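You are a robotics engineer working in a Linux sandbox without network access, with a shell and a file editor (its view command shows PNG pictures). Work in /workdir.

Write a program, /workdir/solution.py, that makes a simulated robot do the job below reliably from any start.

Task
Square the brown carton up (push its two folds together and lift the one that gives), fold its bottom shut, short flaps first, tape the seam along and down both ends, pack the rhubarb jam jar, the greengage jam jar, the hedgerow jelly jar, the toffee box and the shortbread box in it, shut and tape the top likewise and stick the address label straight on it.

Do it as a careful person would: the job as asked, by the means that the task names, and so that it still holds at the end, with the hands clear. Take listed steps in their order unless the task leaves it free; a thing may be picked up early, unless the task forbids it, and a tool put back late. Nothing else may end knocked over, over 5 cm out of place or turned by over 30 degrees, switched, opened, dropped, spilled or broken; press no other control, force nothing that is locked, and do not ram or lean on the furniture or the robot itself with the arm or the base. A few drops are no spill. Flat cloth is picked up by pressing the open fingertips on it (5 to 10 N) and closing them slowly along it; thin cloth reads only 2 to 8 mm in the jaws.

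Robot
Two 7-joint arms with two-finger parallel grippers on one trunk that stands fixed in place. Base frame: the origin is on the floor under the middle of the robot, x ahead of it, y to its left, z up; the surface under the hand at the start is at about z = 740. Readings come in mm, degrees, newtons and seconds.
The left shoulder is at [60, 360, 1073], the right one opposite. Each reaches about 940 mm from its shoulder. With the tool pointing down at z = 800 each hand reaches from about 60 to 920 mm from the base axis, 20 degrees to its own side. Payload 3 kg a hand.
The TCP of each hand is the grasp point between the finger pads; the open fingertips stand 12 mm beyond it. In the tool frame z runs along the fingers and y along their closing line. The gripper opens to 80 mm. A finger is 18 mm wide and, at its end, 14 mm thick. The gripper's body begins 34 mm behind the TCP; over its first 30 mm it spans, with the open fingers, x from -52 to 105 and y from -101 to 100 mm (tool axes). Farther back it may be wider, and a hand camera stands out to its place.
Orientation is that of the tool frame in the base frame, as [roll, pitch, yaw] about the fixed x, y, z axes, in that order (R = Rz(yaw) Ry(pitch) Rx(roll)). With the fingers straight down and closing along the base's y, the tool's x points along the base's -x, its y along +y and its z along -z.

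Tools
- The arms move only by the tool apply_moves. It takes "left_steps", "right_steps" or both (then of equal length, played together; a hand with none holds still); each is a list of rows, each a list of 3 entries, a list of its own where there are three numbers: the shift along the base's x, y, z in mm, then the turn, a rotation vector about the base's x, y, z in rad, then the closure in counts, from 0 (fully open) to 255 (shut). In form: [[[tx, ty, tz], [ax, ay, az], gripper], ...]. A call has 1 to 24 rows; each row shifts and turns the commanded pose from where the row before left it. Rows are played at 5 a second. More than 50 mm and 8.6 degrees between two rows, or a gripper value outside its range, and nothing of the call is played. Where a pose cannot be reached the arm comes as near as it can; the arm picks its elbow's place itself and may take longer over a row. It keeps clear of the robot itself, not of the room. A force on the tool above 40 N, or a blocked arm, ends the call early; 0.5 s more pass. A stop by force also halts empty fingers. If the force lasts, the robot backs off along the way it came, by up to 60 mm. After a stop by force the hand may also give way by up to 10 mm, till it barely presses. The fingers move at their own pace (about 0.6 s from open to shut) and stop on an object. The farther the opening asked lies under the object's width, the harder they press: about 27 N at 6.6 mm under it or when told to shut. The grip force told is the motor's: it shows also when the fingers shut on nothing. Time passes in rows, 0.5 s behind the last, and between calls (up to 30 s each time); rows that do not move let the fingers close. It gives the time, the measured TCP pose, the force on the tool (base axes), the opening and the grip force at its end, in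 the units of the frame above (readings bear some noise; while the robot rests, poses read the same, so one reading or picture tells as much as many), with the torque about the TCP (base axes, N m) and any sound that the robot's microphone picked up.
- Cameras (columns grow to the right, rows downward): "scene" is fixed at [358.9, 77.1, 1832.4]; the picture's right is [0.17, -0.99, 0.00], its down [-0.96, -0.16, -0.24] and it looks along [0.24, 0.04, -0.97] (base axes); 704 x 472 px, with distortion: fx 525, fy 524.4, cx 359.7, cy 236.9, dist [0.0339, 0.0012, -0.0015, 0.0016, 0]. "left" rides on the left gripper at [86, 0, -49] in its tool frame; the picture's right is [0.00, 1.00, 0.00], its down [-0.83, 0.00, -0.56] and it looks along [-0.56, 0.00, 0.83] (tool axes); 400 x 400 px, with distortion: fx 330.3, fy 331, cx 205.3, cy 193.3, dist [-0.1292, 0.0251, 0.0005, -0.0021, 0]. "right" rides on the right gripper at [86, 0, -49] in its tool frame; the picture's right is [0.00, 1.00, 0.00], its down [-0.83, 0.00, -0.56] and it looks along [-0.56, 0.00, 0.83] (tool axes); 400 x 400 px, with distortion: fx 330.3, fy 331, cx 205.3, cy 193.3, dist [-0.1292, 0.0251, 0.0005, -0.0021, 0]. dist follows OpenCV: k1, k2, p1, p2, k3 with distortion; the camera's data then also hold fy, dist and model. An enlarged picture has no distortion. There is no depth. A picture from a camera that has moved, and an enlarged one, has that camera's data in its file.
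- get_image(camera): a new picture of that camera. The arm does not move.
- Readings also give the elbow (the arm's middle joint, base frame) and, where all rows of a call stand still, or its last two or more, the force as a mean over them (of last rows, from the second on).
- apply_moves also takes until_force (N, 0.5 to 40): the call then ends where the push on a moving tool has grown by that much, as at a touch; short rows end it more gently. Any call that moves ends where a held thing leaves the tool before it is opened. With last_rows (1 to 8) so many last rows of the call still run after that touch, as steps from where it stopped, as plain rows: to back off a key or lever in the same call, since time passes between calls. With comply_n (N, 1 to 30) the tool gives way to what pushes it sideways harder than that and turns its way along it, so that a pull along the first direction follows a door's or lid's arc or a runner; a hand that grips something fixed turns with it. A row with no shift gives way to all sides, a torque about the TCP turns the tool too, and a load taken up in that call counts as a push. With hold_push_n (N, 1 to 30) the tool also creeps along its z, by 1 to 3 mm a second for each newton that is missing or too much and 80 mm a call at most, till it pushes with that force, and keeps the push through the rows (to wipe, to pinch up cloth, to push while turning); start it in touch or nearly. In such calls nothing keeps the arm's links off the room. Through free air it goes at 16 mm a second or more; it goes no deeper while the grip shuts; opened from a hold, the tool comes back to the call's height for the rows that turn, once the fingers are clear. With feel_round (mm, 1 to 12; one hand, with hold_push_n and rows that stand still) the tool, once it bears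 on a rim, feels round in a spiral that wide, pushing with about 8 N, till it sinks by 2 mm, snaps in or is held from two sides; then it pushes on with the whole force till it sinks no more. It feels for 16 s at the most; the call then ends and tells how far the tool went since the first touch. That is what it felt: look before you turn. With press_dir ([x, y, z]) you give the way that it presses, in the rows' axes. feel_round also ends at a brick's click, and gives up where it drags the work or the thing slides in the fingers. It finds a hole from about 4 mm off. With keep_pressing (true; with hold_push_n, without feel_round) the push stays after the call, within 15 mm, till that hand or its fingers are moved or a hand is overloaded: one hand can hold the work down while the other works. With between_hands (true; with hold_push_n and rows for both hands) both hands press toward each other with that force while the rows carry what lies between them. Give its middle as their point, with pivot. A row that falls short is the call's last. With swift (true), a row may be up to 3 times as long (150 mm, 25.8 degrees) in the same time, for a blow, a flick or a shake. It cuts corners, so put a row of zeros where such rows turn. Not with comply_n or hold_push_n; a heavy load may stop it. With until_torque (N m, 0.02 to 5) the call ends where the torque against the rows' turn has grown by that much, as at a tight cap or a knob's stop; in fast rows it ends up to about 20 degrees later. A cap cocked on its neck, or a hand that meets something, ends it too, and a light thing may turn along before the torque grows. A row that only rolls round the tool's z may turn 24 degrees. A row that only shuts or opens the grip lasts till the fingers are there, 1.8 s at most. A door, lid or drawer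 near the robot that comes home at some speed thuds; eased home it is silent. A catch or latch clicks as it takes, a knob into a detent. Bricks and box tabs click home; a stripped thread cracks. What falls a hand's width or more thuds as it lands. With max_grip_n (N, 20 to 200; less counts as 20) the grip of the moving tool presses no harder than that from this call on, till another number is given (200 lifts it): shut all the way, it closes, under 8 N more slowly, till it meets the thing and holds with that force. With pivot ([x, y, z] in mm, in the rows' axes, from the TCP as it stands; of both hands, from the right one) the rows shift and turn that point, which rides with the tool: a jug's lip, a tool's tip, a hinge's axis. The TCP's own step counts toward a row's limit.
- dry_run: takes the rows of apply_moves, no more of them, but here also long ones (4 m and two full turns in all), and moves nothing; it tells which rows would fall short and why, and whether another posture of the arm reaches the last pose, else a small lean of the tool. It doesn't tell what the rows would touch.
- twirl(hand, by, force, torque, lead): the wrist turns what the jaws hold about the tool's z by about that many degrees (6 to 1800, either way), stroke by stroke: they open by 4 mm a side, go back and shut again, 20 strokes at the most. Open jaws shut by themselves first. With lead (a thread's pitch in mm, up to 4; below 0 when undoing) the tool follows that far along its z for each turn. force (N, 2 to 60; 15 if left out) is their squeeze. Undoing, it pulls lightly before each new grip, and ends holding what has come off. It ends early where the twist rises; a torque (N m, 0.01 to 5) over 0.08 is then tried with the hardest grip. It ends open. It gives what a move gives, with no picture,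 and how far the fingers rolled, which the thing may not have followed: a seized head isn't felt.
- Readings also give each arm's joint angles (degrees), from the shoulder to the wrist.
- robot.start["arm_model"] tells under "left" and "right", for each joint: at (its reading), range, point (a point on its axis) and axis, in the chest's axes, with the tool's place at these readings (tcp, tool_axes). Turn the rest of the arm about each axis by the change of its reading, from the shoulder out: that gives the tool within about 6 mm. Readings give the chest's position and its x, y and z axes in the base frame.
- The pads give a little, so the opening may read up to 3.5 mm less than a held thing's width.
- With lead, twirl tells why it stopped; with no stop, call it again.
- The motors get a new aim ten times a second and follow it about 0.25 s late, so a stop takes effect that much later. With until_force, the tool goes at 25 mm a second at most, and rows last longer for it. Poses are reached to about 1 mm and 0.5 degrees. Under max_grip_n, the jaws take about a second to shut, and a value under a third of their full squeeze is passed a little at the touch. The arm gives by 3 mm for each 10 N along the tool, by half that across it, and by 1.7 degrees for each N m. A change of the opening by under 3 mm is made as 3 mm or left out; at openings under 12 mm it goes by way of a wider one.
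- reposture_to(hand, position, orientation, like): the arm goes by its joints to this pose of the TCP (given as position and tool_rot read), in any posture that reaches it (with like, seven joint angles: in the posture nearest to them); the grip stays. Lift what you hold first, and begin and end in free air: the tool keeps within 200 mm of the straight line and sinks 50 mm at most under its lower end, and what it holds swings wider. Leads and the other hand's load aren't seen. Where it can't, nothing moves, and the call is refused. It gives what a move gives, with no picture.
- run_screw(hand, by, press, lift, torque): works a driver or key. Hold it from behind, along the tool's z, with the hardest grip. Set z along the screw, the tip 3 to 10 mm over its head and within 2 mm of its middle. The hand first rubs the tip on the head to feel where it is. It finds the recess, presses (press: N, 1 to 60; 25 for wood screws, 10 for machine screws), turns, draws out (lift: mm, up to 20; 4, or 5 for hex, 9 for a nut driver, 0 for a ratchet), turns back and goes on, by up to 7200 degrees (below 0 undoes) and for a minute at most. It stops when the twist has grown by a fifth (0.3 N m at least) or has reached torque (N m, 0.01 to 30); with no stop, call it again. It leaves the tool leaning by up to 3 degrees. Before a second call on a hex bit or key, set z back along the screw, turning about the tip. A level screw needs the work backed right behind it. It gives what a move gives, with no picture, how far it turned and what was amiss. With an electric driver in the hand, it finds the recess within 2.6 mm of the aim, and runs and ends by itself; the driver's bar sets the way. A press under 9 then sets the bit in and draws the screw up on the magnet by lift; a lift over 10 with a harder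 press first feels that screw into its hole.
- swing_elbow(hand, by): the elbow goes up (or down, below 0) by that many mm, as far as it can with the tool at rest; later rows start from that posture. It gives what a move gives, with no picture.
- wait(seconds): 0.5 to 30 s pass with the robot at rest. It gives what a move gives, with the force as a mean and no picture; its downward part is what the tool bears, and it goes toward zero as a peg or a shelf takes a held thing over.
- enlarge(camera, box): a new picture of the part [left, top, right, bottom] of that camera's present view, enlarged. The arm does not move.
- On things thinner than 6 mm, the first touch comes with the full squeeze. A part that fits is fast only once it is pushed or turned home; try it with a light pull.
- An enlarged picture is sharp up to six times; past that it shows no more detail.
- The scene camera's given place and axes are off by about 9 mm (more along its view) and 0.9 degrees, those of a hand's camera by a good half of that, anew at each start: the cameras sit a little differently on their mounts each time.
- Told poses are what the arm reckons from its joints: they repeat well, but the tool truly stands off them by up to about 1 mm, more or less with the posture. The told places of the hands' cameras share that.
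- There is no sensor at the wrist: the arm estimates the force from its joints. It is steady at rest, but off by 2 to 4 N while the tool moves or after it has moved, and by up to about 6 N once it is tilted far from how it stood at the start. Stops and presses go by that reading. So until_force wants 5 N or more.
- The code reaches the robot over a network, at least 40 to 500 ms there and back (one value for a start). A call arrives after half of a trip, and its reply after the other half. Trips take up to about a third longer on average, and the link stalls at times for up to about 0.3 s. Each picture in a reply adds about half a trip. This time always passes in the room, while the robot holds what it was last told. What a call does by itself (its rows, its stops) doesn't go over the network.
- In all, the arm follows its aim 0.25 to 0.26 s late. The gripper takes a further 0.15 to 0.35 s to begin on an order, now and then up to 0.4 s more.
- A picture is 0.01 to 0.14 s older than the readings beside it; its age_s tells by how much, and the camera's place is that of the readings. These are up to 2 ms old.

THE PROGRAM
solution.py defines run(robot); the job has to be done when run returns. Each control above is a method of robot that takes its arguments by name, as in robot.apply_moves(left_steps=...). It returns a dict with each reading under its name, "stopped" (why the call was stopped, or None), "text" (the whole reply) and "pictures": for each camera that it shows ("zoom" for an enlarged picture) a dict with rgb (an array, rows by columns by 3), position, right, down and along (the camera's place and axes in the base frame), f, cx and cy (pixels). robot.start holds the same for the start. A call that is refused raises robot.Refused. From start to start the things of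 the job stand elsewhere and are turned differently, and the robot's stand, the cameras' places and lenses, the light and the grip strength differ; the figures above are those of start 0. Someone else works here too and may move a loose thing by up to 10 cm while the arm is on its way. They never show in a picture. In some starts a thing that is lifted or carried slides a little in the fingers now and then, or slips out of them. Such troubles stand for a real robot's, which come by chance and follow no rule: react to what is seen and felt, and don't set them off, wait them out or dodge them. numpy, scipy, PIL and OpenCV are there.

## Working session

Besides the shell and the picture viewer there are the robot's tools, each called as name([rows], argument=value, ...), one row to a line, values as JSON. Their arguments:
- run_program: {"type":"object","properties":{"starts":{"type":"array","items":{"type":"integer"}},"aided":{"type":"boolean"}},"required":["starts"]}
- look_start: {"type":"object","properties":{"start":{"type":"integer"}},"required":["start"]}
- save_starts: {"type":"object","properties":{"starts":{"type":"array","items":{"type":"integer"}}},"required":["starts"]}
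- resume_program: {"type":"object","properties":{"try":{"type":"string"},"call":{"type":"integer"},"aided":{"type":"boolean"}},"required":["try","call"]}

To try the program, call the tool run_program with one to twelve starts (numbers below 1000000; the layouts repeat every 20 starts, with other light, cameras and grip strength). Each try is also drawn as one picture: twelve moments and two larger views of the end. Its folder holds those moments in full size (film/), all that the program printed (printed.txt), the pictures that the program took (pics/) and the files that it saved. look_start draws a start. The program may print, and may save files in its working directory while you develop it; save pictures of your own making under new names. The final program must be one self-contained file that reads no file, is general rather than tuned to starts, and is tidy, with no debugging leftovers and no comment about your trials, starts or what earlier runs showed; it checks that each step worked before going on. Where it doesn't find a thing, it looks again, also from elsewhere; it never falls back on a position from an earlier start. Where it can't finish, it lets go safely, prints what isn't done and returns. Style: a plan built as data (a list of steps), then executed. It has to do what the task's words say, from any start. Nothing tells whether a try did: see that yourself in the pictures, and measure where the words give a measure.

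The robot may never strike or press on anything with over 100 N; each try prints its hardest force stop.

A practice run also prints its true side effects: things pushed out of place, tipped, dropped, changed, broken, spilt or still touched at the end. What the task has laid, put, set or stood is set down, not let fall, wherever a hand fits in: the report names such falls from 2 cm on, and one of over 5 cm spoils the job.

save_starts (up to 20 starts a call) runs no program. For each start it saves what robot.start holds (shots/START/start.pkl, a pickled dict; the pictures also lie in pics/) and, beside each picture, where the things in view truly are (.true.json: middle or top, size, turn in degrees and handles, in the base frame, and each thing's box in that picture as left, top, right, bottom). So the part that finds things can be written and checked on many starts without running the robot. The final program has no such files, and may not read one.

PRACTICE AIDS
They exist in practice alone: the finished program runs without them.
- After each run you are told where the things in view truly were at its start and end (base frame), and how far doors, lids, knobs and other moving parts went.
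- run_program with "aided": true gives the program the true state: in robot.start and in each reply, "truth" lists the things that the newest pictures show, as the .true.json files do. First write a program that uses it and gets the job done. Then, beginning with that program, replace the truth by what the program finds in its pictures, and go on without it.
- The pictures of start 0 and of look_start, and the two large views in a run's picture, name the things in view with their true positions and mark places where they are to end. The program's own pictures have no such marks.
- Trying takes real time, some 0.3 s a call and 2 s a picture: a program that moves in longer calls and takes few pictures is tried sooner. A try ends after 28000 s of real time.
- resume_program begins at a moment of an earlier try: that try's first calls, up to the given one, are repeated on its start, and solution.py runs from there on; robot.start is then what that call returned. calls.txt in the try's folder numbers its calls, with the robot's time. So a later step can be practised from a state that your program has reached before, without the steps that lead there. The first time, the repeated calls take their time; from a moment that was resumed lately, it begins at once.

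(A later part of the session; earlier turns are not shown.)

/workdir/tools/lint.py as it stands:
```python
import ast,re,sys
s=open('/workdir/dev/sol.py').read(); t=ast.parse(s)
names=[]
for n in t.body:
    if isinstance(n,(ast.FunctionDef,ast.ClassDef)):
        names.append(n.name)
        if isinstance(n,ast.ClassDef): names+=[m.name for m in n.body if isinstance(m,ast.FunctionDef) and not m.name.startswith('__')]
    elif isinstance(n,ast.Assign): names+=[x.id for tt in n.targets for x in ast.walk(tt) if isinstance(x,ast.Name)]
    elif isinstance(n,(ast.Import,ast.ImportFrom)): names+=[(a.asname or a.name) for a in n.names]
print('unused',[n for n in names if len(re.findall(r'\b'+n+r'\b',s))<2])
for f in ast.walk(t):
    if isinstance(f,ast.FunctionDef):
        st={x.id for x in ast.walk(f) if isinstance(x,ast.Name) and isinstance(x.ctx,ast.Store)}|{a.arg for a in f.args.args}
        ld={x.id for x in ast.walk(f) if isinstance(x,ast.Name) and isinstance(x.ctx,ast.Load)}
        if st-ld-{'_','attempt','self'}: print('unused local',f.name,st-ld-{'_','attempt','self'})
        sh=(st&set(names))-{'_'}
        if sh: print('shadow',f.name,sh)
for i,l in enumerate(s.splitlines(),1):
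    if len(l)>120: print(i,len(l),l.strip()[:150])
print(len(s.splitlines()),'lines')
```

View /workdir/view/out.png

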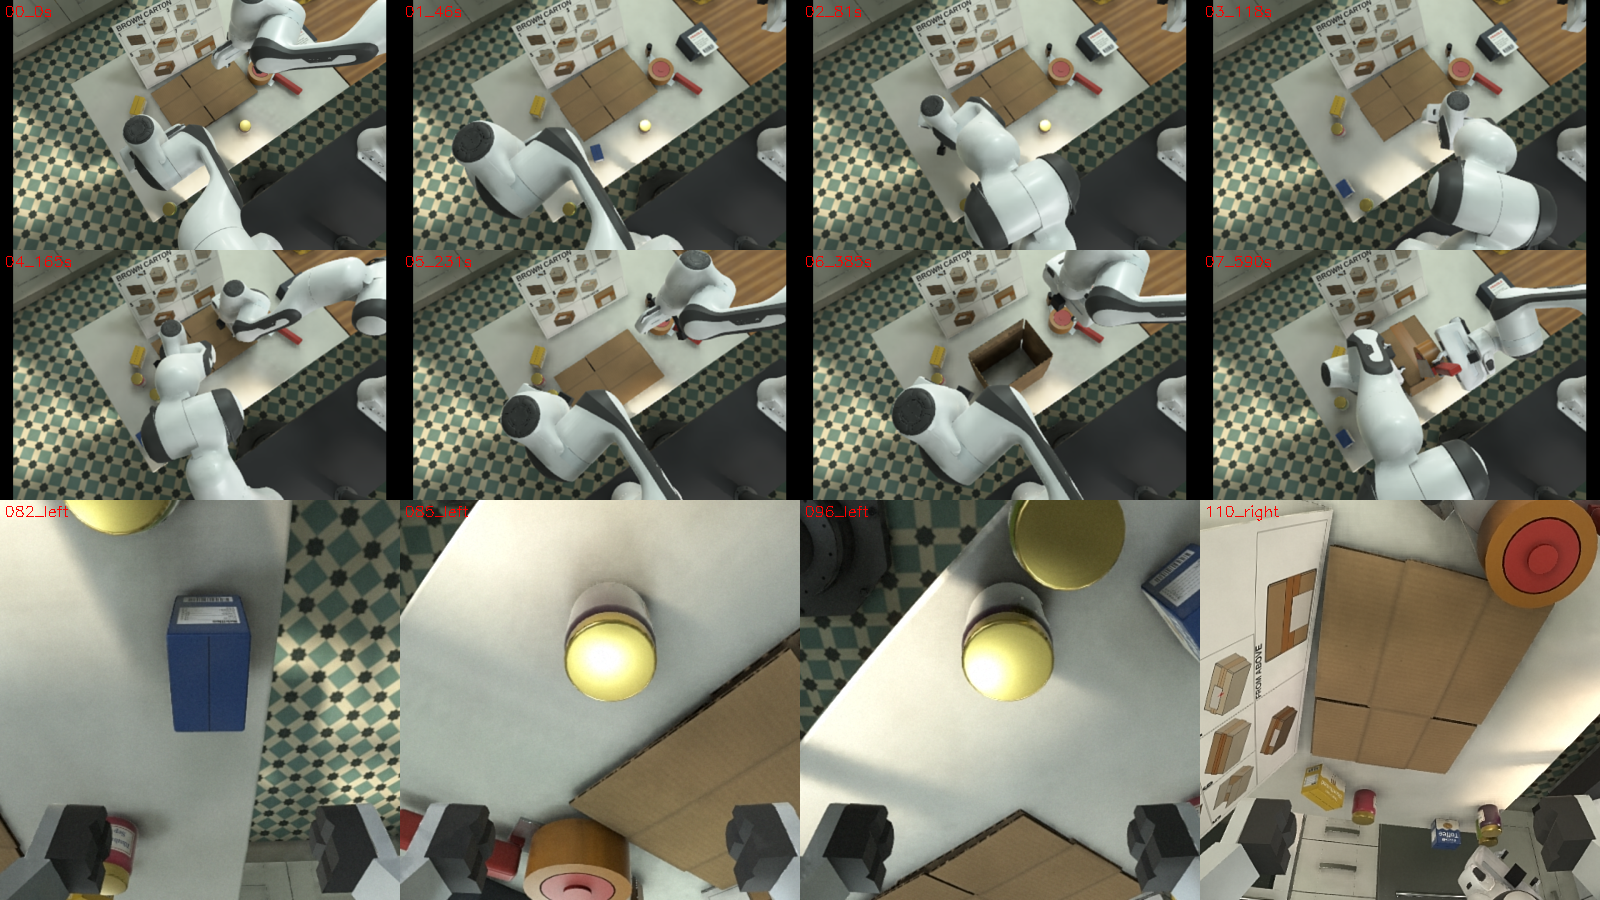

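```bash
cd /workdir && sed -n 60,235p src/55_goods.py
```

```text
def grasps(good, place, points, styles=TILTED, room=3):
    """All reachable grasps of a good at a place that keep this room to the points."""
    yaws = span(-180, 75, 15) if good.tint else place[2] + np.array([0, 180])
    poses = [holding(good, place, yaw, *style) for yaw in yaws for style in styles
             if not (good.tint and any(style[1:]))]
    return [pose for pose in poses if reachable("left", pose, room) and reachable("left", backed(pose, 105), room)
            and clearance(pose, points) > room]


def choose_grasp(job, good, liked=-45):
    """A grasp that is as straight as may be, roomy and near the liked yaw, or None."""
    for styles, *leeway in ((TILTED, 15), (TILTED, 5), (TILTED, -5), (AWKWARD, 5), (AWKWARD, -5), (AWKWARD, -20),
                            (ROLLED, 5, 58)):
        points = obstacles(job, on_table(job, good), False, *leeway)
        poses = grasps(good, job.goods[good.name], points, styles)
        if poses:
            return max(poses, key=lambda grasp: min(clearance(grasp, points), 12) - 400 * grasp.R[2, 2] - grasp.opening
                       - abs(heading("left", grasp) - liked) / 200)
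    return None


def carry(job, goal, points, load=None):
    """Take the left hand to the goal at the lowest height that leaves room all the way."""
    for height in span(80 if load else 140, 380, 15):
        way = job.arms.route("left", goal, height)[:3]
        poses = [Pose(a.p + (b.p - a.p) * k, (a if k < 0.5 else b).R, OPEN)
                 for a, b in zip(way, way[1:]) for k in span(0, 1, 1 / 16)]
        if min(clearance(pose, points, load) for pose in poses) > 14:
            break
    job.arms.travel(height, left=goal)


def sight(job, good):
    """Find a good near its last place, but not where another one stands or is packed; returns the picture."""
    taken = np.array([[job.goods.get(other.name, slot_place(job, other))] for other in GOODS if other is not good])
    job.goods[good.name], view = pinpoint(job, "left", good.name, good.shape, job.goods[good.name],
                                          lambda spots: spots[(apart(spots, taken) > 38).all(0)])
    return view


def review_goods(job):
    """Find all goods on the table again, since one may have fallen or been moved."""
    for good in on_table(job):
        sight(job, good)


def inspect(job, good, liked=-45):
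    """Hover over a good till it is seen under the hand; returns the grasp and the picture."""
    for _ in range(4):
        last, grasp = job.goods[good.name], choose_grasp(job, good, liked)
        require(grasp, f"there is no room to take the {good.name}")
        carry(job, backed(grasp, 105), obstacles(job, GOODS))
        view = sight(job, good)
        if near(job.goods[good.name], last, 15, 15):
            return choose_grasp(job, good, heading("left", grasp)) or grasp, view
    raise Trouble(f"the {good.name} does not stay in its place")


def jam_tint(view, place):
    """The colour of a jar's side just under its lid, as log(red / green) and log(green / blue)."""
    x, y = view.origin[:2] - place[:2]
    angles, z = lattice(np.degrees(np.arctan2(y, x)) + span(-40, 40, 10), [40, 44, 48]).T
    pixels = view.project(world([*place[:2], 0], np.column_stack([25 * cos(angles), 25 * sin(angles), z])))
    logs = np.log(pick(view.image, pixels) + 4)
    return np.median(logs[:, :2] - logs[:, 1:], axis=0)


def name_goods(job, attempt):
    """Look at each good from close by and tell the jars apart by their jam."""
    job.arms.reposture("right", aside("right"))
    if attempt:
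        review_goods(job)
    views = {good.name: inspect(job, good)[1] for good in GOODS}
    jars = [good for good in GOODS if good.tint]
    seen = [(job.goods[good.name], jam_tint(views[good.name], job.goods[good.name])) for good in jars]
    best = min(itertools.permutations(seen),
               key=lambda order: sum(np.sum((tint - good.tint) ** 2) for good, (_, tint) in zip(jars, order)))
    job.goods.update({good.name: place for good, (place, _) in zip(jars, best)})


def take(job, good, grasp):
    """Close the left hand on a good."""
    arms = job.arms
    carry(job, backed(grasp, 45), obstacles(job, GOODS))
    try:
        arms.drive("left", [grasp], until_force=12)
        opening = arms.grip("left", SHUT)
        require(good.width - 8 < opening < grasp.opening - 12, f"the {good.name} is not between the fingers")
    except Trouble:
        arms.drive("left", [opened(arms.aim["left"], grasp.opening), backed(grasp, 105)], step=15)
        raise
    job.held = Held("left", grasp, job.goods[good.name])


def bring(job, good, goal):
    """Carry the held good to the goal."""
    load = np.hypot(good.half + apart(job.held.pose.p, job.held.place), good.width / 2), good.height - GRIP_DEPTH
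    carry(job, goal, obstacles(job, on_table(job, good)), load)
    if job.arms.measured("left").opening < good.width - 8:
        raise Slipped(f"the {good.name} has slipped out")


def in_the_way(job, points, margin=0):
    """Whether any of the points (last axis but one) lies where the carton or a hand is yet to pass low."""
    zones = [(job.taping_spot, 190, 150), (job.taping_spot, 125, 215)]
    if not job.packing:
        zones += [(job.taping_spot, 80, 245), (job.squaring_spot, 165, 215),
                  (job.squaring_spot, 112, 318), (job.squaring_spot, 30, 355)]
        zones += [(job.carton + (job.squaring_spot - job.carton) * k, TUBE + 10, 205) for k in span(0, 1, 0.2)]
    busy = False
    for place, half, left in zones:
        seen = local(place, points)
        busy |= (np.abs(seen[..., 0]) < half + margin) & (seen[..., 1] < left + margin)
    return busy.any(-1)


def handy(job, good):
    """Whether a good can be taken straight from above when its turn comes."""
    return bool(grasps(good, job.goods[good.name], obstacles(job, later(good), packing=True), STRAIGHT))


def must_move(job, good):
    return not handy(job, good) or not job.packing and in_the_way(job, world(job.goods[good.name], rim(good)))


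def parking_place(job, good, grasp):
    """The nearest free place that leaves every good a grasp for its turn, and the pose to set this one down."""
    here, others = job.goods[good.name], on_table(job, good)
    staying = [other for other in others if not must_move(job, other)]
    needs = [grasps(other, job.goods[other.name], obstacles(job, staying))
             or grasps(other, job.goods[other.name], obstacles(job, staying, margin=-5), AWKWARD)
             for other in others if other not in staying]
    needs += [grasps(other, job.goods[other.name],
                     obstacles(job, [one for one in later(other) if one is not good], packing=True), STRAIGHT)
              for other in staying if good in later(other)]
    now, then = obstacles(job, others), obstacles(job, later(good), packing=True)
    spots = lattice(span(job.front + 20, 880, 6), span(job.left_edge - 620, job.left_edge - 20, 6), [0])
    neighbours, places = cKDTree(now[:, :2]), []
    across = grasp.R[:, 0]
    unrolled = Pose(grasp.p - here * [1, 1, 0], frame(across[2] * across - Z, x=across), grasp.opening)
    for yaw in [here[2]] if good.tint else [here[2], 0, 90]:
        rims = spots[:, None] + world((0, 0, yaw), rim(good))
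        free = ((rims[..., 0] > job.front).all(1) & (rims[..., 1] < job.left_edge).all(1)
                & ~in_the_way(job, rims, 5) & (neighbours.query(rims[..., :2])[0].min(1) > 14))
        places += [spot + [0, 0, yaw] for spot in spots[free]]
    for place in sorted(places, key=lambda place: apart(place, here)):
        if (all(any(clearance(pose, world(place, rim(good))) > 8 for pose in need) for need in needs if need)
                and grasps(good, place, then, STRAIGHT, 8)):
            for twist in (0, 45, -45, 90, -90, 135, -135, 180) if good.tint else place[2] - here[2] + span(0, 180, 180):
                goal = at((*place[:2], twist), unrolled)
                if reachable("left", goal) and reachable("left", raised(goal, 150)) and clearance(goal, now) > 6:
                    return place, opened(goal, SHUT)
    raise Trouble(f"there is no free place for the {good.name}")


def set_aside(job, good, grasp, perch=0):
    """Move a good that stands this high over the table to a parking place."""
    arms = job.arms
    place, goal = parking_place(job, good, moved(grasp, -perch * Z))
    take(job, good, grasp)
    bring(job, good, moved(goal, 20 * Z))
    arms.set_down("left", moved(goal, Z / 2))
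    job.goods[good.name], job.held = place, None
    arms.grip("left", grasp.opening)
    arms.drive("left", [backed(arms.aim["left"], 60)], step=20)
    inspect(job, good, heading("left", goal))


def make_room(job, attempt, goods=GOODS):
    """Set goods aside till none of these stands where the carton and the hands will go, or is hard to take."""
    if attempt:
        review_goods(job)
    for _ in range(3 * len(GOODS)):
        waiting = np.array([job.goods[good.name] for good in goods if must_move(job, good)])
        if not len(waiting):
```

```bash
cd /workdir && cmp solution.py dev/final_0732.py && echo same && wc -l solution.py && python3 tools/lint.py; ls; ls dev | tail -20
```

```text
same
2016 solution.py
unused []
shadow edge_offsets {'mask'}
shadow at {'pose'}
shadow moved {'pose'}
shadow backed {'pose'}
shadow raised {'pose'}
shadow opened {'pose'}
shadow heading {'pose'}
shadow reachable {'pose', 'roll'}
shadow within_reach {'pose'}
shadow clearance {'pose'}
shadow calibrate {'pose'}
shadow vantages {'pose'}
shadow pinpoint {'pose'}
shadow holding {'roll'}
shadow grasps {'pose'}
shadow carry {'pose'}
shadow parking_place {'pose'}
shadow take_off_carton {'pose'}
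shadow shut_on_handle {'force'}
shadow carry_gun {'play', 'pose'}
shadow first_free {'pose'}
shadow upright_gun {'roll'}
shadow draw_in {'pose'}
shadow free_hand {'pose'}
shadow mask {'mask'}
shadow move {'pose'}
shadow set_down {'pose'}
shadow reposture {'pose'}
2016 lines
data
dev
pics
runs
shots
solution.py
src
src_bak_0050
src_bak_0300
src_bak_0410
src_bak_0450
src_bak_0615
src_bak_2110
src_bak_2240
start0
tools
view
exp1.py
exp2.py
exp_collapse.py
exp_cut.py
exp_deep.py
exp_drop.py
exp_edge.py
exp_edge2.py
exp_gundrop.py
exp_gundrop2.py
exp_label.py
exp_pivot.py
exp_wall.py
exp_wall2.py
final_0415.py
final_0620.py
final_0732.py
kin.py
lib.py
sol.py
```

```bash
cd /workdir && sed -n 1,420p solution.py
```

```text
"""Make up a flat carton, pack five goods in it, tape it shut and label it.

All things are found with the two hand cameras, which are first calibrated on the
outline of the flat carton. Lengths are in mm, angles in degrees, forces in N.
Heights count from the table top, and a *place* is (x, y, yaw) on the table.
"""
import contextlib
import itertools
from collections import namedtuple

import cv2
import numpy as np
from scipy.optimize import least_squares
from scipy.spatial import cKDTree
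from scipy.spatial.transform import Rotation
from scipy.stats import theilslopes

# ------------------------------------------------------------------ geometry

X, Y, Z = np.eye(3)
TABLE = 740.0 * Z                           # the table top over the floor
HANDS = ("left", "right")
SIDE = {"left": 1, "right": -1}


class Trouble(Exception):
    """A step did not work."""


def unit(v):
    return np.asarray(v, float) / np.linalg.norm(v)


def turn(axis, degrees):
    return Rotation.from_rotvec(unit(axis) * np.radians(degrees)).as_matrix()


def sin(degrees):
    return np.sin(np.radians(degrees))


def cos(degrees):
    return np.cos(np.radians(degrees))


def wrap(angle, period=360):
    return (angle + period / 2) % period - period / 2


def frame(z, x=None, y=None):
    """Tool axes from the fingers' direction and a hint for one other axis."""
    z = unit(z)
    y = unit(np.cross(z, x)) if y is None else unit(y - z * np.dot(y, z))
    return np.column_stack([np.cross(y, z), y, z])


def down(yaw=0.0):
    """Fingers straight down; at yaw 0 they close along y and the camera faces outward."""
    return turn(Z, yaw) @ frame(-Z, x=-X)


def world(place, points):
    """Points given in the frame of a place, in the base frame."""
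    return np.asarray(points, float) @ turn(Z, place[2]).T + [place[0], place[1], 0]


def beside(place, left):
    """The place that lies this far to the left of a place."""
    return np.array([*world(place, left * Y)[:2], place[2]])


def local(place, points):
    return (np.asarray(points, float) - [place[0], place[1], 0]) @ turn(Z, place[2])


def lattice(*axes):
    """All combinations of the given coordinates, one per row."""
    grids = np.meshgrid(*axes, indexing="ij")
    return np.column_stack([g.ravel() for g in grids]).astype(float)


def span(low, high, step):
    return np.linspace(low, high, int(round(abs(high - low) / step)) + 1)


def ring(radius, heights, centre=(0, 0), count=24):
    angles, z = lattice(np.arange(count) * 360 / count, heights).T
    return np.column_stack([centre[0] + radius * cos(angles), centre[1] + radius * sin(angles), z])


def border(half_x, half_y, height, step=15):
    """Points round a level rectangle."""
    return np.vstack([lattice(span(-half_x, half_x, step), [-half_y, half_y], [height]),
                      lattice([-half_x, half_x], span(-half_y, half_y, step), [height])])


# ------------------------------------------------------------------ the things

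# The carton: half sizes to the middle of the walls and to their outsides.
CARD, FLAP = 3.5, 80.0
HALF_L, HALF_W = 117.0, 81.7
OUTER_L, OUTER_W = 118.5, 83.5
TUBE = 131.0                                # half length of the open tube
BOTTOM_UP, UPRIGHT = 182.0, 103.0           # height of the long flaps' hinges in either stance
SHORT_DROP = 4.0                            # the short flaps' hinges lie this much lower
FEEDER = 75.0                               # height of the label's feeder
HUB = (38.5, 11)                            # the middle of the gun's roll

# colour: what it looks like; solids: convex parts as corner lists, for any extra parameters;
# rim: outline edges count from this far over a part's foot; on, off: points that show the colour or not;
# yaws: the turns worth trying; extras: what the extra parameters are expected to be.
Shape = namedtuple("Shape", "colour solids rim on off yaws extras", defaults=[()])


def flat_carton():
    """The flat carton round its middle; the long wall of the lower layer is on the left."""
    solids = [lattice([-TUBE, TUBE], [-31.5, 191.5], [0, 3.5]),
              lattice([-TUBE, TUBE], [-191, 31.5], [9, 12.5]),
              lattice([-127.5, 127.5], [38.5, 191.5], [6.5, 10]),
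              lattice([-127.5, 127.5], [-191, -38.5], [2.5, 6]),
              lattice([-50, 50], [-195, 195], [3, 10])]
    on = np.vstack([border(120, 185, 10, 30), border(60, 100, 10, 60)])
    return Shape("card", lambda: solids, 0, on, border(142, 206, 10, 30), span(-90, 85, 5))


def lying_tube(expected):
    """The opened carton round the middle of its lower wall; the parameter is the angle of the short walls."""
    def upper_wall(angle):
        return np.array([0, -2 * HALF_W * cos(angle), 2 * HALF_W * sin(angle) + CARD / 2])

    def solids(angle):
        top = upper_wall(angle)
        edges = [lattice([-127, 127], [side * 115.5, side * OUTER_L], [0]) for side in (1, -1)]
        wall = lattice([-TUBE, TUBE], [-112.5, 112.5], [-CARD / 2, CARD / 2])
        return [wall + CARD / 2 * Z, wall + top] + [np.vstack([edge + 6 * Z, edge + top - 4 * Z]) for edge in edges]

    top = upper_wall(expected)
    on = np.vstack([border(120, 104, 0, 30) + top, border(120, 104, 3, 30)])
    off = border(160, 145 - top[1] / 2, 0, 30) + top * [0, 0.5, 1]
    return Shape("card", solids, 0, on, off, span(-30, 30, 5), [expected])


def standing_carton(hinge, angles):
    """The carton with its upper flaps (far, near, left, right) folded inward by these angles."""
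    def solids(*flaps):
        parts = [lattice([-OUTER_L, OUTER_L], [-OUTER_W, OUTER_W], [3, hinge - 2])]
        hinges = [(X, HALF_L, 77.5, hinge - SHORT_DROP), (-X, HALF_L, 77.5, hinge - SHORT_DROP),
                  (Y, HALF_W, 112.5, hinge), (-Y, HALF_W, 112.5, hinge)]
        for (out, half, width, height), angle in zip(hinges, flaps):
            axes = np.array([Z * cos(angle) - out * sin(angle), np.cross(Z, out), out * cos(angle) + Z * sin(angle)])
            parts.append(lattice([0, FLAP], [-width, width], [-CARD / 2, CARD / 2]) @ axes + out * half + Z * height)
        return parts
    on = np.vstack([border(110, 75, 8, 30), border(110, 75, hinge - 5, 30)]
                   + [0.85 * part + 0.15 * part.mean(0) for part in solids(*angles)[1:]])
    return Shape("card", solids, 0, on, border(220, 190, hinge, 40), span(-30, 30, 5), angles)


def jar():
    on = np.vstack([ring(19, [62], count=12), ring(9, [62], count=4)])
    return Shape("gold", lambda: [ring(22.7, [52, 62])], 9, on, ring(32, [62], count=16), [0])


def packet(colour, half, height):
    solid = lattice([-half, half], [-20, 20], [0, height])
    on = lattice(span(5 - half, half - 5, 10), [-14, -6, 6, 14], [height])
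    return Shape(colour, lambda: [solid], height - 1, on, border(half + 7, 27, height), span(-90, 80, 10))


def perched(shape, height):
    """A good's shape when it stands about this high over the table; the parameter is the true height."""
    return shape._replace(solids=lambda height: [solid + height * Z for solid in shape.solids()],
                          on=shape.on + height * Z, off=shape.off + height * Z)


def tape_gun():
    """The gun on its side plate: x runs along the handle to the nose, the roll lies toward +y."""
    solids = [lattice([-152, -21], [-26.5, -5.5], [12, 46]), ring(38, [54, 55], HUB)]
    on = np.vstack([lattice(span(-145, -30, 8), [-16], [46]), ring(28, [55], HUB, 16)])
    off = np.vstack([lattice(span(-145, -30, 16), [-40, 8], [46]), ring(47, [55], HUB, 16)])
    return Shape("red", lambda: solids, 0, on, off, span(-180, 174, 6))


def overturned_gun():
    """The gun with its side plate up, which hides the handle's front and most of the hub; the roll lies toward -y."""
    solids = [lattice([-152, -45], [5.5, 26.5], [12, 46])]
    on = np.vstack([lattice(span(-145, -55, 10), [16], [46]), lattice(span(24, 54, 6), [-37], [55])])
    off = np.vstack([lattice([-145, -100, -55], [-8, 40], [46]), lattice([-168, -20, 10, 40], [16], [52])])
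    return Shape("red", lambda: solids, 0, on, off, span(-180, 174, 6))


def gun_handle():
    """The handle alone, round its middle, whichever of its sides is up."""
    on, off = lattice(span(-56, 56, 8), [0], [40]), lattice(span(-56, 56, 16), [-34, 34], [40])
    return Shape("red", None, 0, on, off, span(-90, 84, 6))


def upright_roll():
    """The top of the roll, round its middle, when the gun stands on its edge."""
    def arc(sideways):
        angles, y = lattice(span(-60, 60, 15), sideways).T
        return np.column_stack([55 * sin(angles), y, 60 + 55 * cos(angles)])
    return Shape("tape", None, 0, arc([-14, 0, 14]), arc([-36, 36]), span(-90, 80, 10))


def address_label(height):
    solid = lattice([-57, 57], [-38, 38], [height])
    return Shape("white", lambda: [solid], 0, border(53, 34, height, 8), border(62, 43, height, 8), span(-24, 24, 3))


def label_feeder():
    """The feeder, known by the dark top that shows round the label; the origin is the label's middle."""
    on = np.vstack([lattice(span(-20, 75, 12), [-50, 50], [FEEDER]), lattice([66, 78], span(-48, 48, 12), [FEEDER])])
    off = np.vstack([lattice(span(-50, 50, 12), [-33, 0, 33], [FEEDER]), lattice([98], span(-60, 60, 15), [FEEDER])])
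    return Shape("dark", None, 0, on, off, span(-30, 30, 6))


def leaflet():
    """The leaning leaflet, known by its drawings; the origin is the middle of its front edge."""
    def sheet(points):
        return np.array([[up * cos(63), across, up * sin(63)] for across, up in points])
    drawings = [(y + dy, 48 + up) for y in (102, -103) for dy, up in ((-28, 0), (28, 0), (0, 24))]
    drawings += [(y + dy, 140) for y in (150, 50, -50) for dy in (-18, 18)]
    drawings += [(y, 228) for y in (150, 50, -50, -150)]
    paper = [(y, 45) for y in (-190, -170, -35, 0, 35, 170, 190)] + [(y, 140) for y in (-180, -150, -120)]
    paper += [(y, up) for y in (-100, 0, 100) for up in (0, 98, 185)]
    return Shape("ink", None, 0, sheet(drawings), sheet(paper), span(-24, 24, 3))


# tint: the colour of a jar's jam; half: half length; width: what the fingers span; slot: its place in
# the carton; offset: how far off its middle a box is taken, so that the finger goes between two jars.
Good = namedtuple("Good", "name shape tint height half width slot offset")
GOODS = [Good("rhubarb jam jar", jar(), (0.36, -0.04), 62, 25, 50, (-66, 24), 0),
         Good("greengage jam jar", jar(), (-0.05, 0.30), 62, 25, 50, (66, 24), 0),
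         Good("hedgerow jelly jar", jar(), (0.06, -0.03), 62, 25, 50, (0, 24), 0),
         Good("toffee box", packet("blue", 30, 60), None, 60, 30, 40, (-47, -28), 14),
         Good("shortbread box", packet("yellow", 40, 55), None, 55, 40, 40, (46, -28), 13)]


# ------------------------------------------------------------------ vision

# Ranges of log(red / green) and log(green / blue) after white balance, and the mix of the
# channels that drops at the thing's outline.
COLOURS = {"card": ((0.10, 0.29), (0.09, 0.44), (1, 0, -1)),
           "brown": ((0.10, 0.50), (0.09, 0.80), None),
           "ink": ((0.07, 0.80), (0.07, 1.00), (1, 0, -1)),
           "gold": ((0.00, 0.19), (0.30, 0.72), (0.4, 0.6, -1)),
           "yellow": ((0.08, 0.30), (0.66, 1.60), (0.4, 0.6, -1)),
           "blue": ((-0.70, -0.14), (-0.80, -0.26), (-1, 0, 1)),
           "red": ((0.33, 1.60), (-0.20, 0.20), (1, -1.8, 0.8)),
           "tape": ((0.32, 0.75), (0.48, 1.40), None),
           "dark": ((-0.18, 0.01), (-0.22, -0.04), None),
           "white": ((-0.07, 0.07), (-0.09, 0.10), (0.3, 0.4, 0.3))}
CANVAS, MIDDLE = 440, 220.0


def white_balance(rgb):
    """Channel gains that make the table top, the largest bright and even patch, grey."""
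    image = cv2.GaussianBlur(rgb.astype(np.float32), (0, 0), 1.5)
    level, kernel = image.min(2), np.ones((9, 9))
    even = cv2.morphologyEx(level, cv2.MORPH_GRADIENT, kernel) < 0.1 * level
    bright = even & (level > np.percentile(level, 70))
    unclipped = bright & (image.max(2) < 245)
    grey = np.median(image[unclipped if unclipped.sum() > 2000 else bright], axis=0)
    return grey.mean() / grey


class View:
    """A hand camera's picture, freed of distortion, and where it was taken from."""

    def __init__(self, hand, picture, tool, opening, gains, mount_error):
        self.hand, self.focal, self.mount_error = hand, picture["f"], mount_error
        self.origin = picture["position"] - TABLE
        self.axes = np.column_stack([picture["right"], picture["down"], picture["along"]])
        lens = np.array([[picture["f"], 0, picture["cx"]], [0, picture["fy"], picture["cy"]], [0, 0, 1]])
        ideal = np.array([[self.focal, 0, MIDDLE], [0, self.focal, MIDDLE], [0, 0, 1]])
        u, v = cv2.initUndistortRectifyMap(lens, np.array(picture["dist"], float), None, ideal,
                                           (CANVAS, CANVAS), cv2.CV_32FC1)
        raw = cv2.remap(picture["rgb"].astype(np.float32), u, v, cv2.INTER_LINEAR, borderMode=cv2.BORDER_REPLICATE)
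        self.glare = raw.max(2) > 247
        self.image = cv2.GaussianBlur(raw * np.float32(gains), (0, 0), 0.6)
        self.level = self.image.mean(2) / np.percentile(self.image.mean(2), 85)
        rows, columns = picture["rgb"].shape[:2]
        self.clear = np.float32((u > 1) & (v > 1) & (u < columns - 2) & (v < rows - 2))
        self.clear[[0, -1]] = self.clear[:, [0, -1]] = 0
        for side in (1, -1):
            finger = np.vstack([lattice([-13, 13], [opening / 2 - 3, opening / 2 + 19], [15]),
                                lattice([-15, 15], [opening / 2 - 3, opening / 2 + 31], [-22, -34])])
            corners = self.project(finger * [1, side, 1] @ tool[1].T + tool[0])
            cv2.fillConvexPoly(self.clear, cv2.convexHull(np.int32(corners)), 0)
        self.masks = {}

    def project(self, points, error=None):
        error = self.mount_error[self.hand] if error is None else error
        seen = ((points - self.origin) @ self.axes - error[:3]) @ Rotation.from_rotvec(error[3:], True).as_matrix()
        return MIDDLE + self.focal * seen[..., :2] / np.maximum(seen[..., 2:], 1)

    def mask(self, colour):
        if colour not in self.masks:
            logs = np.log(cv2.GaussianBlur(self.image, (0, 0), 0.6) + 4)
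            (a0, a1), (b0, b1), _ = COLOURS[colour]
            a, b = logs[..., 0] - logs[..., 1], logs[..., 1] - logs[..., 2]
            mask = (a > a0) & (a < a1) & (b > b0) & (b < b1)
            if colour == "gold":
                mask |= self.gleam(mask | (self.glare & (b > 0.1)))
            if colour == "white":
                mask = mask & (self.level > 0.5) | self.glare
            if colour == "dark":
                mask &= self.level < 0.62
            self.masks[colour] = np.float32(mask)
        return self.masks[colour]

    def gleam(self, gold):
        """Glare on the lids: small overexposed patches that are mostly ringed with gold."""
        count, labels = cv2.connectedComponents(np.uint8(self.glare))
        rims = cv2.dilate(np.float32(labels), np.ones((5, 5))).astype(int) * ~self.glare
        ringed = np.bincount(rims[gold], minlength=count) > 0.4 * np.bincount(rims.ravel(), minlength=count)
        ringed[0] = False
        return cv2.morphologyEx(np.uint8(ringed[labels] | gold), cv2.MORPH_CLOSE, np.ones((3, 3))) > 0


def pick(image, pixels):
    """Values of an image at the nearest pixels; those outside read as its edge."""
    index = np.clip(np.rint(pixels).astype(int), 0, CANVAS - 1)
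    return image[index[..., 1], index[..., 0]]


def share(views, colour, points):
    """The part of the points (last axis but one) that shows the colour; too few in sight count against it."""
    hits = seen = 0
    for view in views:
        pixels = view.project(points)
        clear = pick(view.clear, pixels)
        hits, seen = hits + clear * pick(view.mask(colour), pixels), seen + clear
    return (hits / np.maximum(seen, 1)).sum(-1) / np.maximum((seen > 0).sum(-1), 0.7 * points.shape[-2])


def search(views, shape, spots, yaws=None):
    """The place, out of these spots and yaws, where the shape matches best, and its score."""
    best = (-np.inf, None)
    shifts = np.column_stack([spots, np.zeros(len(spots))])[:, None]
    for yaw in shape.yaws if yaws is None else yaws:
        on = share(views, shape.colour, world((0, 0, yaw), shape.on) + shifts)
        likely = np.argsort(-on)[:200]
        score = on[likely] - 0.6 * share(views, shape.colour, world((0, 0, yaw), shape.off) + shifts[likely])
        if score.max(initial=-np.inf) > best[0]:
            best = (score.max(), np.append(spots[likely[score.argmax()]], yaw))
    return best[1], best[0]


def around(centre, reach, step):
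    return lattice(span(-reach, reach, step), span(-reach, reach, step)) + np.asarray(centre)[:2]


def silhouette(view, solids, error=None):
    cover = np.zeros((CANVAS, CANVAS), np.uint8)
    for solid in solids:
        pixels = np.clip(view.project(solid, error), -3000, 3000)
        cv2.fillConvexPoly(cover, cv2.convexHull(np.int32(np.rint(pixels * 16))), 1, shift=4)
    return cover


def card_coverage(views, solids):
    """The pixels of card that the solids cover, less those that are no card, not even in deep shadow."""
    return sum((silhouette(view, solids) * view.clear
                * (view.mask("card") - (1 - view.mask("brown")) * (view.level > 0.25))).sum() for view in views)


def outline(view, solids, lowest, error):
    """Points on the outline of the solids, as mixes of two corners, with outward image normals."""
    corners, first, found = np.vstack(solids), 0, []
    for solid in solids:
        own = np.clip(view.project(solid, error), -3000, 3000)
        hull = cv2.convexHull(np.float32(own), returnPoints=False).ravel()
        for i, j in zip(hull, np.roll(hull, 1)):
            edge = own[j] - own[i]
            length = np.linalg.norm(edge)
            if min(solid[i, 2], solid[j, 2]) >= solid[:, 2].min() + lowest and length > 1:
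                normal = np.array([edge[1], -edge[0]]) / length
                normal *= np.sign(normal @ (own[i] - own.mean(0)))
                count = max(1, int(length / 5))
                found += [(first + i, first + j, (k + 0.5) / count, *normal) for k in range(count)]
        first += len(solid)
    found = np.array(found).reshape(-1, 5)
    mix = np.zeros((len(found), len(corners)))
    for column, weight in ((0, 1 - found[:, 2]), (1, found[:, 2])):
        mix[np.arange(len(found)), found[:, column].astype(int)] = weight
    normals, spots = found[:, 3:], view.project(mix @ corners, error)
    keep = (pick(silhouette(view, solids, error), spots + 2.5 * normals) == 0) & (pick(view.clear, spots) > 0)
    return mix[keep], spots[keep], normals[keep]


def edge_offsets(view, colour, spots, normals, reach):
    """How far along each normal the colour ends (NaN where it does not), in pixels."""
    steps = np.arange(-reach - 3, reach + 3.25, 0.5)
    probes = np.float32(spots[:, None] + steps[:, None] * normals[:, None])

    def profile(image):
        return cv2.remap(image, probes[..., 0], probes[..., 1], cv2.INTER_LINEAR)

    signal = profile(view.image @ np.float32(COLOURS[colour][2]))
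    mask, clear = profile(view.mask(colour)), profile(view.clear)
    drop = signal[:, 4:-8] - signal[:, 8:-4]
    valid = (mask[:, :-12] > 0.5) & (clear[:, :-12] * clear[:, 12:] > 0.99) & (drop > 5)
    if colour != "white":
        valid &= mask[:, 12:] < 0.5
    offsets = steps[6:-6]
    peak = (drop * valid * (1 - 0.5 * (offsets / reach) ** 2)).argmax(1)
    at_peak = np.abs(offsets - offsets[peak][:, None]) <= 1.5
    weight = at_peak * np.maximum(drop - 0.5 * drop[np.arange(len(peak)), peak][:, None], 0)
    return np.where(valid.any(1), (weight * offsets).sum(1) / (weight.sum(1) + 1e-9), np.nan)


def fit(views, shape, guess, spread, reaches=(10, 5, 2.5), mounts=False):
    """Lay the shape's outline on the edges in the pictures.

    The parameters are a place and what else the shape takes; with mounts, the cameras'
    mounting errors follow. Returns them and, for each view, the matched part of the outline.
    """
    size = len(guess)
    prior, spread = np.array(guess, float), np.array(spread, float)
```

```bash
cd /workdir && cat src/40_arms.py
```

```text
# ------------------------------------------------------------------ the arms

Pose = namedtuple("Pose", "p R opening")
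SHUT, OPEN = 0, 80
CAMERA, CAMERA_SLOPE = np.array([86.0, 0, -49]), 34.1


class Slipped(Trouble):
    """The held thing has left the fingers."""


class Touched(Trouble):
    """A guarded move has met something."""


def at(place, pose):
    """A pose given in the frame of a place, in the base frame."""
    return Pose(world(place, pose.p), turn(Z, place[2]) @ pose.R, pose.opening)


def moved(pose, shift):
    return pose._replace(p=pose.p + shift)


def backed(pose, distance):
    return moved(pose, -distance * pose.R[:, 2])


def raised(pose, height):
    return moved(pose, Z * max(height - pose.p[2], 0))


def opened(pose, opening):
    return pose._replace(opening=opening)


def camera_pose(target, azimuth, slope, distance):
    """The hand camera looks at the target toward the azimuth, by the slope off straight down."""
    along = turn(Z, azimuth) @ [sin(slope), 0, -cos(slope)]
    R = turn(Z, azimuth) @ turn(Y, CAMERA_SLOPE - slope) @ down()
    return Pose(target - distance * along - R @ CAMERA, R, OPEN)


def aside(hand):
    """A pose high over the hand's own side of the table."""
    return Pose(np.array([450.0, SIDE[hand] * 400, 370]), down(-45 * SIDE[hand]), OPEN)


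def heading(hand, pose):
    """The yaw of a hand that points roughly down, counted within the range of its wrist."""
    middle = -45 * SIDE[hand]
    return middle + wrap(np.degrees(np.arctan2(-pose.R[1, 0], -pose.R[0, 0])) - middle)


def shoulder(hand):
    return np.array([60, 360 * SIDE[hand], 1073]) - TABLE


def reachable(hand, pose, spare=3):
    """Whether the arm reaches a pose that points roughly down, with this much to spare."""
    x, y, z = backed(pose, 210).p - shoulder(hand)
    roll = SIDE[hand] * (heading(hand, pose) - np.degrees(np.arctan2(y, x)))
    return abs(np.hypot(np.hypot(x, y) - 88, z) - 450) < 253 - spare and abs(roll + 45) < 148 - spare


def within_reach(hand, pose):
    """The pose, drawn toward the shoulder as far as it takes for the arm not to be stretched."""
    way = shoulder(hand) - backed(pose, 210).p
    return moved(pose, unit(way * [1, 1, 0]) * max(np.hypot(np.hypot(*way[:2]) - 88, way[2]) - 670, 0) * 1.1)


def clearance(pose, points, load=None):
    """The room between the points and a hand that comes in along its fingers, with its load (radius, depth)."""
    x, y, z = ((points - pose.p) @ pose.R).T
    half = pose.opening / 2
    parts = [(-9, 9, half + 17, 12), (-10, 10, half + 22, 4), (-13, 13, half + 27, -9),
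             (-28, 28, 101, -34), (-52, 110, 18, -44), (-70, 70, 70, -110)]
    if load:
        parts.append((-load[0], load[0], load[0], load[1]))
    return min(np.max([low - x, x - high, np.abs(y) - wide, z - front], axis=0).min()
               for low, high, wide, front in parts)


class Arms:
    """Moves the hands through lists of poses and keeps track of what each was last told."""

    def __init__(self, robot):
        self.robot, self.reading, self.sounds = robot, dict(robot.start), []
        self.aim = {hand: self.measured(hand) for hand in HANDS}
        self.gains, self.mount_error = {}, {hand: np.zeros(6) for hand in HANDS}

    def measured(self, hand):
        R = Rotation.from_euler("xyz", self.reading[hand + "_tool_rot"], True).as_matrix()
        return Pose(self.reading[hand + "_position"] - TABLE, R, self.reading[hand + "_grip_width"])

    def force(self, hand):
        return np.array(self.reading[hand + "_ft_force"])

    def call(self, control, **arguments):
        try:
            reply = getattr(self.robot, control)(**arguments)
        except self.robot.Refused as refusal:
            raise Trouble(f"{control} was refused: {refusal}")
        self.reading.update(reply)
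        self.sounds += [line for line in reply["text"].splitlines() if line.startswith("heard")]
        return reply

    def settle(self, hands):
        """Take the measured poses as the commanded ones, as the robot does after a stop."""
        for hand in hands:
            self.aim[hand] = opened(self.measured(hand), self.aim[hand].opening)

    def move(self, place=(0, 0, 0), left=(), right=(), step=40, sweep=7, rest=0, **options):
        """Play both paths, given in the frame of the place, together: step and sweep are per row."""
        paths = {hand: [at(place, pose) for pose in path] for hand, path in zip(HANDS, (left, right)) if path}
        tracks = {hand: [self.aim[hand]] for hand in paths}
        for index in range(max(map(len, paths.values()))):
            legs = {hand: (tracks[hand][-1], path[min(index, len(path) - 1)]) for hand, path in paths.items()}
            turns = {hand: Rotation.from_matrix(b.R @ a.R.T).as_rotvec() for hand, (a, b) in legs.items()}
            count = int(np.ceil(max(max(np.linalg.norm(b.p - a.p) / step, 1e-3,
                                        np.degrees(np.linalg.norm(turns[hand])) / sweep)
                                    for hand, (a, b) in legs.items())))
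            for hand, (a, b) in legs.items():
                tracks[hand] += [Pose(a.p + (b.p - a.p) * k, Rotation.from_rotvec(turns[hand] * k).as_matrix() @ a.R,
                                      b.opening) for k in np.arange(1, count + 1) / count]
        tracks = {hand: track + track[-1:] * rest for hand, track in tracks.items()}
        for first in range(0, max(map(len, tracks.values())) - 1, 24):
            self.play({hand: track[first:first + 25] for hand, track in tracks.items()}, options)

    def play(self, tracks, options):
        rows = {hand + "_steps": [[(b.p - a.p).tolist(), Rotation.from_matrix(b.R @ a.R.T).as_rotvec().tolist(),
                                   int(np.clip(round(255 * (1 - b.opening / OPEN)), 0, 255))]
                                  for a, b in zip(track, track[1:])] for hand, track in tracks.items()}
        reply = self.call("apply_moves", **rows, **options)
        self.aim.update({hand: track[-1] for hand, track in tracks.items()})
        if reply["stopped"]:
            self.settle(HANDS)
            reason = reply["stopped"].split(";")[0]
            raise (Slipped if "left the tool" in reason else Touched if "as was asked" in reason else Trouble)(reason)
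        if "out of reach" in reply["text"]:
            self.settle(tracks)
            raise Trouble("a hand fell short of its aim")

    def drive(self, hand, path, place=(0, 0, 0), **options):
        self.move(place, **{hand: path}, **options)

    def both(self, place, pose_of, values, **options):
        """Move both hands through pose_of(side, value) for each of the values."""
        self.move(place, *([pose_of(SIDE[hand], value) for value in values] for hand in HANDS), **options)

    def grip(self, hand, opening, **options):
        self.drive(hand, [opened(self.aim[hand], opening)], **options)
        return self.measured(hand).opening

    def set_down(self, hand, pose):
        """Lower a held thing to the pose, or till it meets the table if it has slid in the fingers."""
        with contextlib.suppress(Touched):
            self.drive(hand, [opened(pose, SHUT)], until_force=10)

    def route(self, hand, goal, height):
        """A way up to the height, across, turning the way that the wrist can, and down to the goal."""
        a, b = raised(self.aim[hand], height), raised(goal, height)
        half_turn = (heading(hand, b) - heading(hand, a)) / 2
        tilt = Rotation.from_matrix(b.R @ (turn(Z, 2 * half_turn) @ a.R).T).as_rotvec()
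        R = turn(Z, -half_turn) @ Rotation.from_rotvec(tilt / 2).as_matrix() @ turn(Z, 2 * half_turn) @ a.R
        return [a, Pose((a.p + b.p) / 2, R, b.opening), b, goal]

    def travel(self, height, place=(0, 0, 0), **goals):
        self.move(**{hand: self.route(hand, at(place, goal), height) for hand, goal in goals.items()})

    def reposture(self, hand, pose, like=None):
        """Go to a pose in free air with the joints like these, or else with the elbow in its ordinary place."""
        self.call("reposture_to", hand=hand, position=(pose.p + TABLE).tolist(),
                  orientation=Rotation.from_matrix(pose.R).as_euler("xyz", True).tolist(),
                  like=like or [0, 0, 0, 130, 0, 50, float(SIDE[hand] * heading(hand, pose))])
        self.settle([hand])

    def wait(self, seconds):
        self.call("wait", seconds=seconds)

    def look(self, hand):
        picture = self.call("get_image", camera=hand)["pictures"][hand]
        if hand not in self.gains:
            self.gains[hand] = white_balance(picture["rgb"])
        tool = self.measured(hand)
        return View(hand, picture, tool, tool.opening, self.gains[hand], self.mount_error)
```

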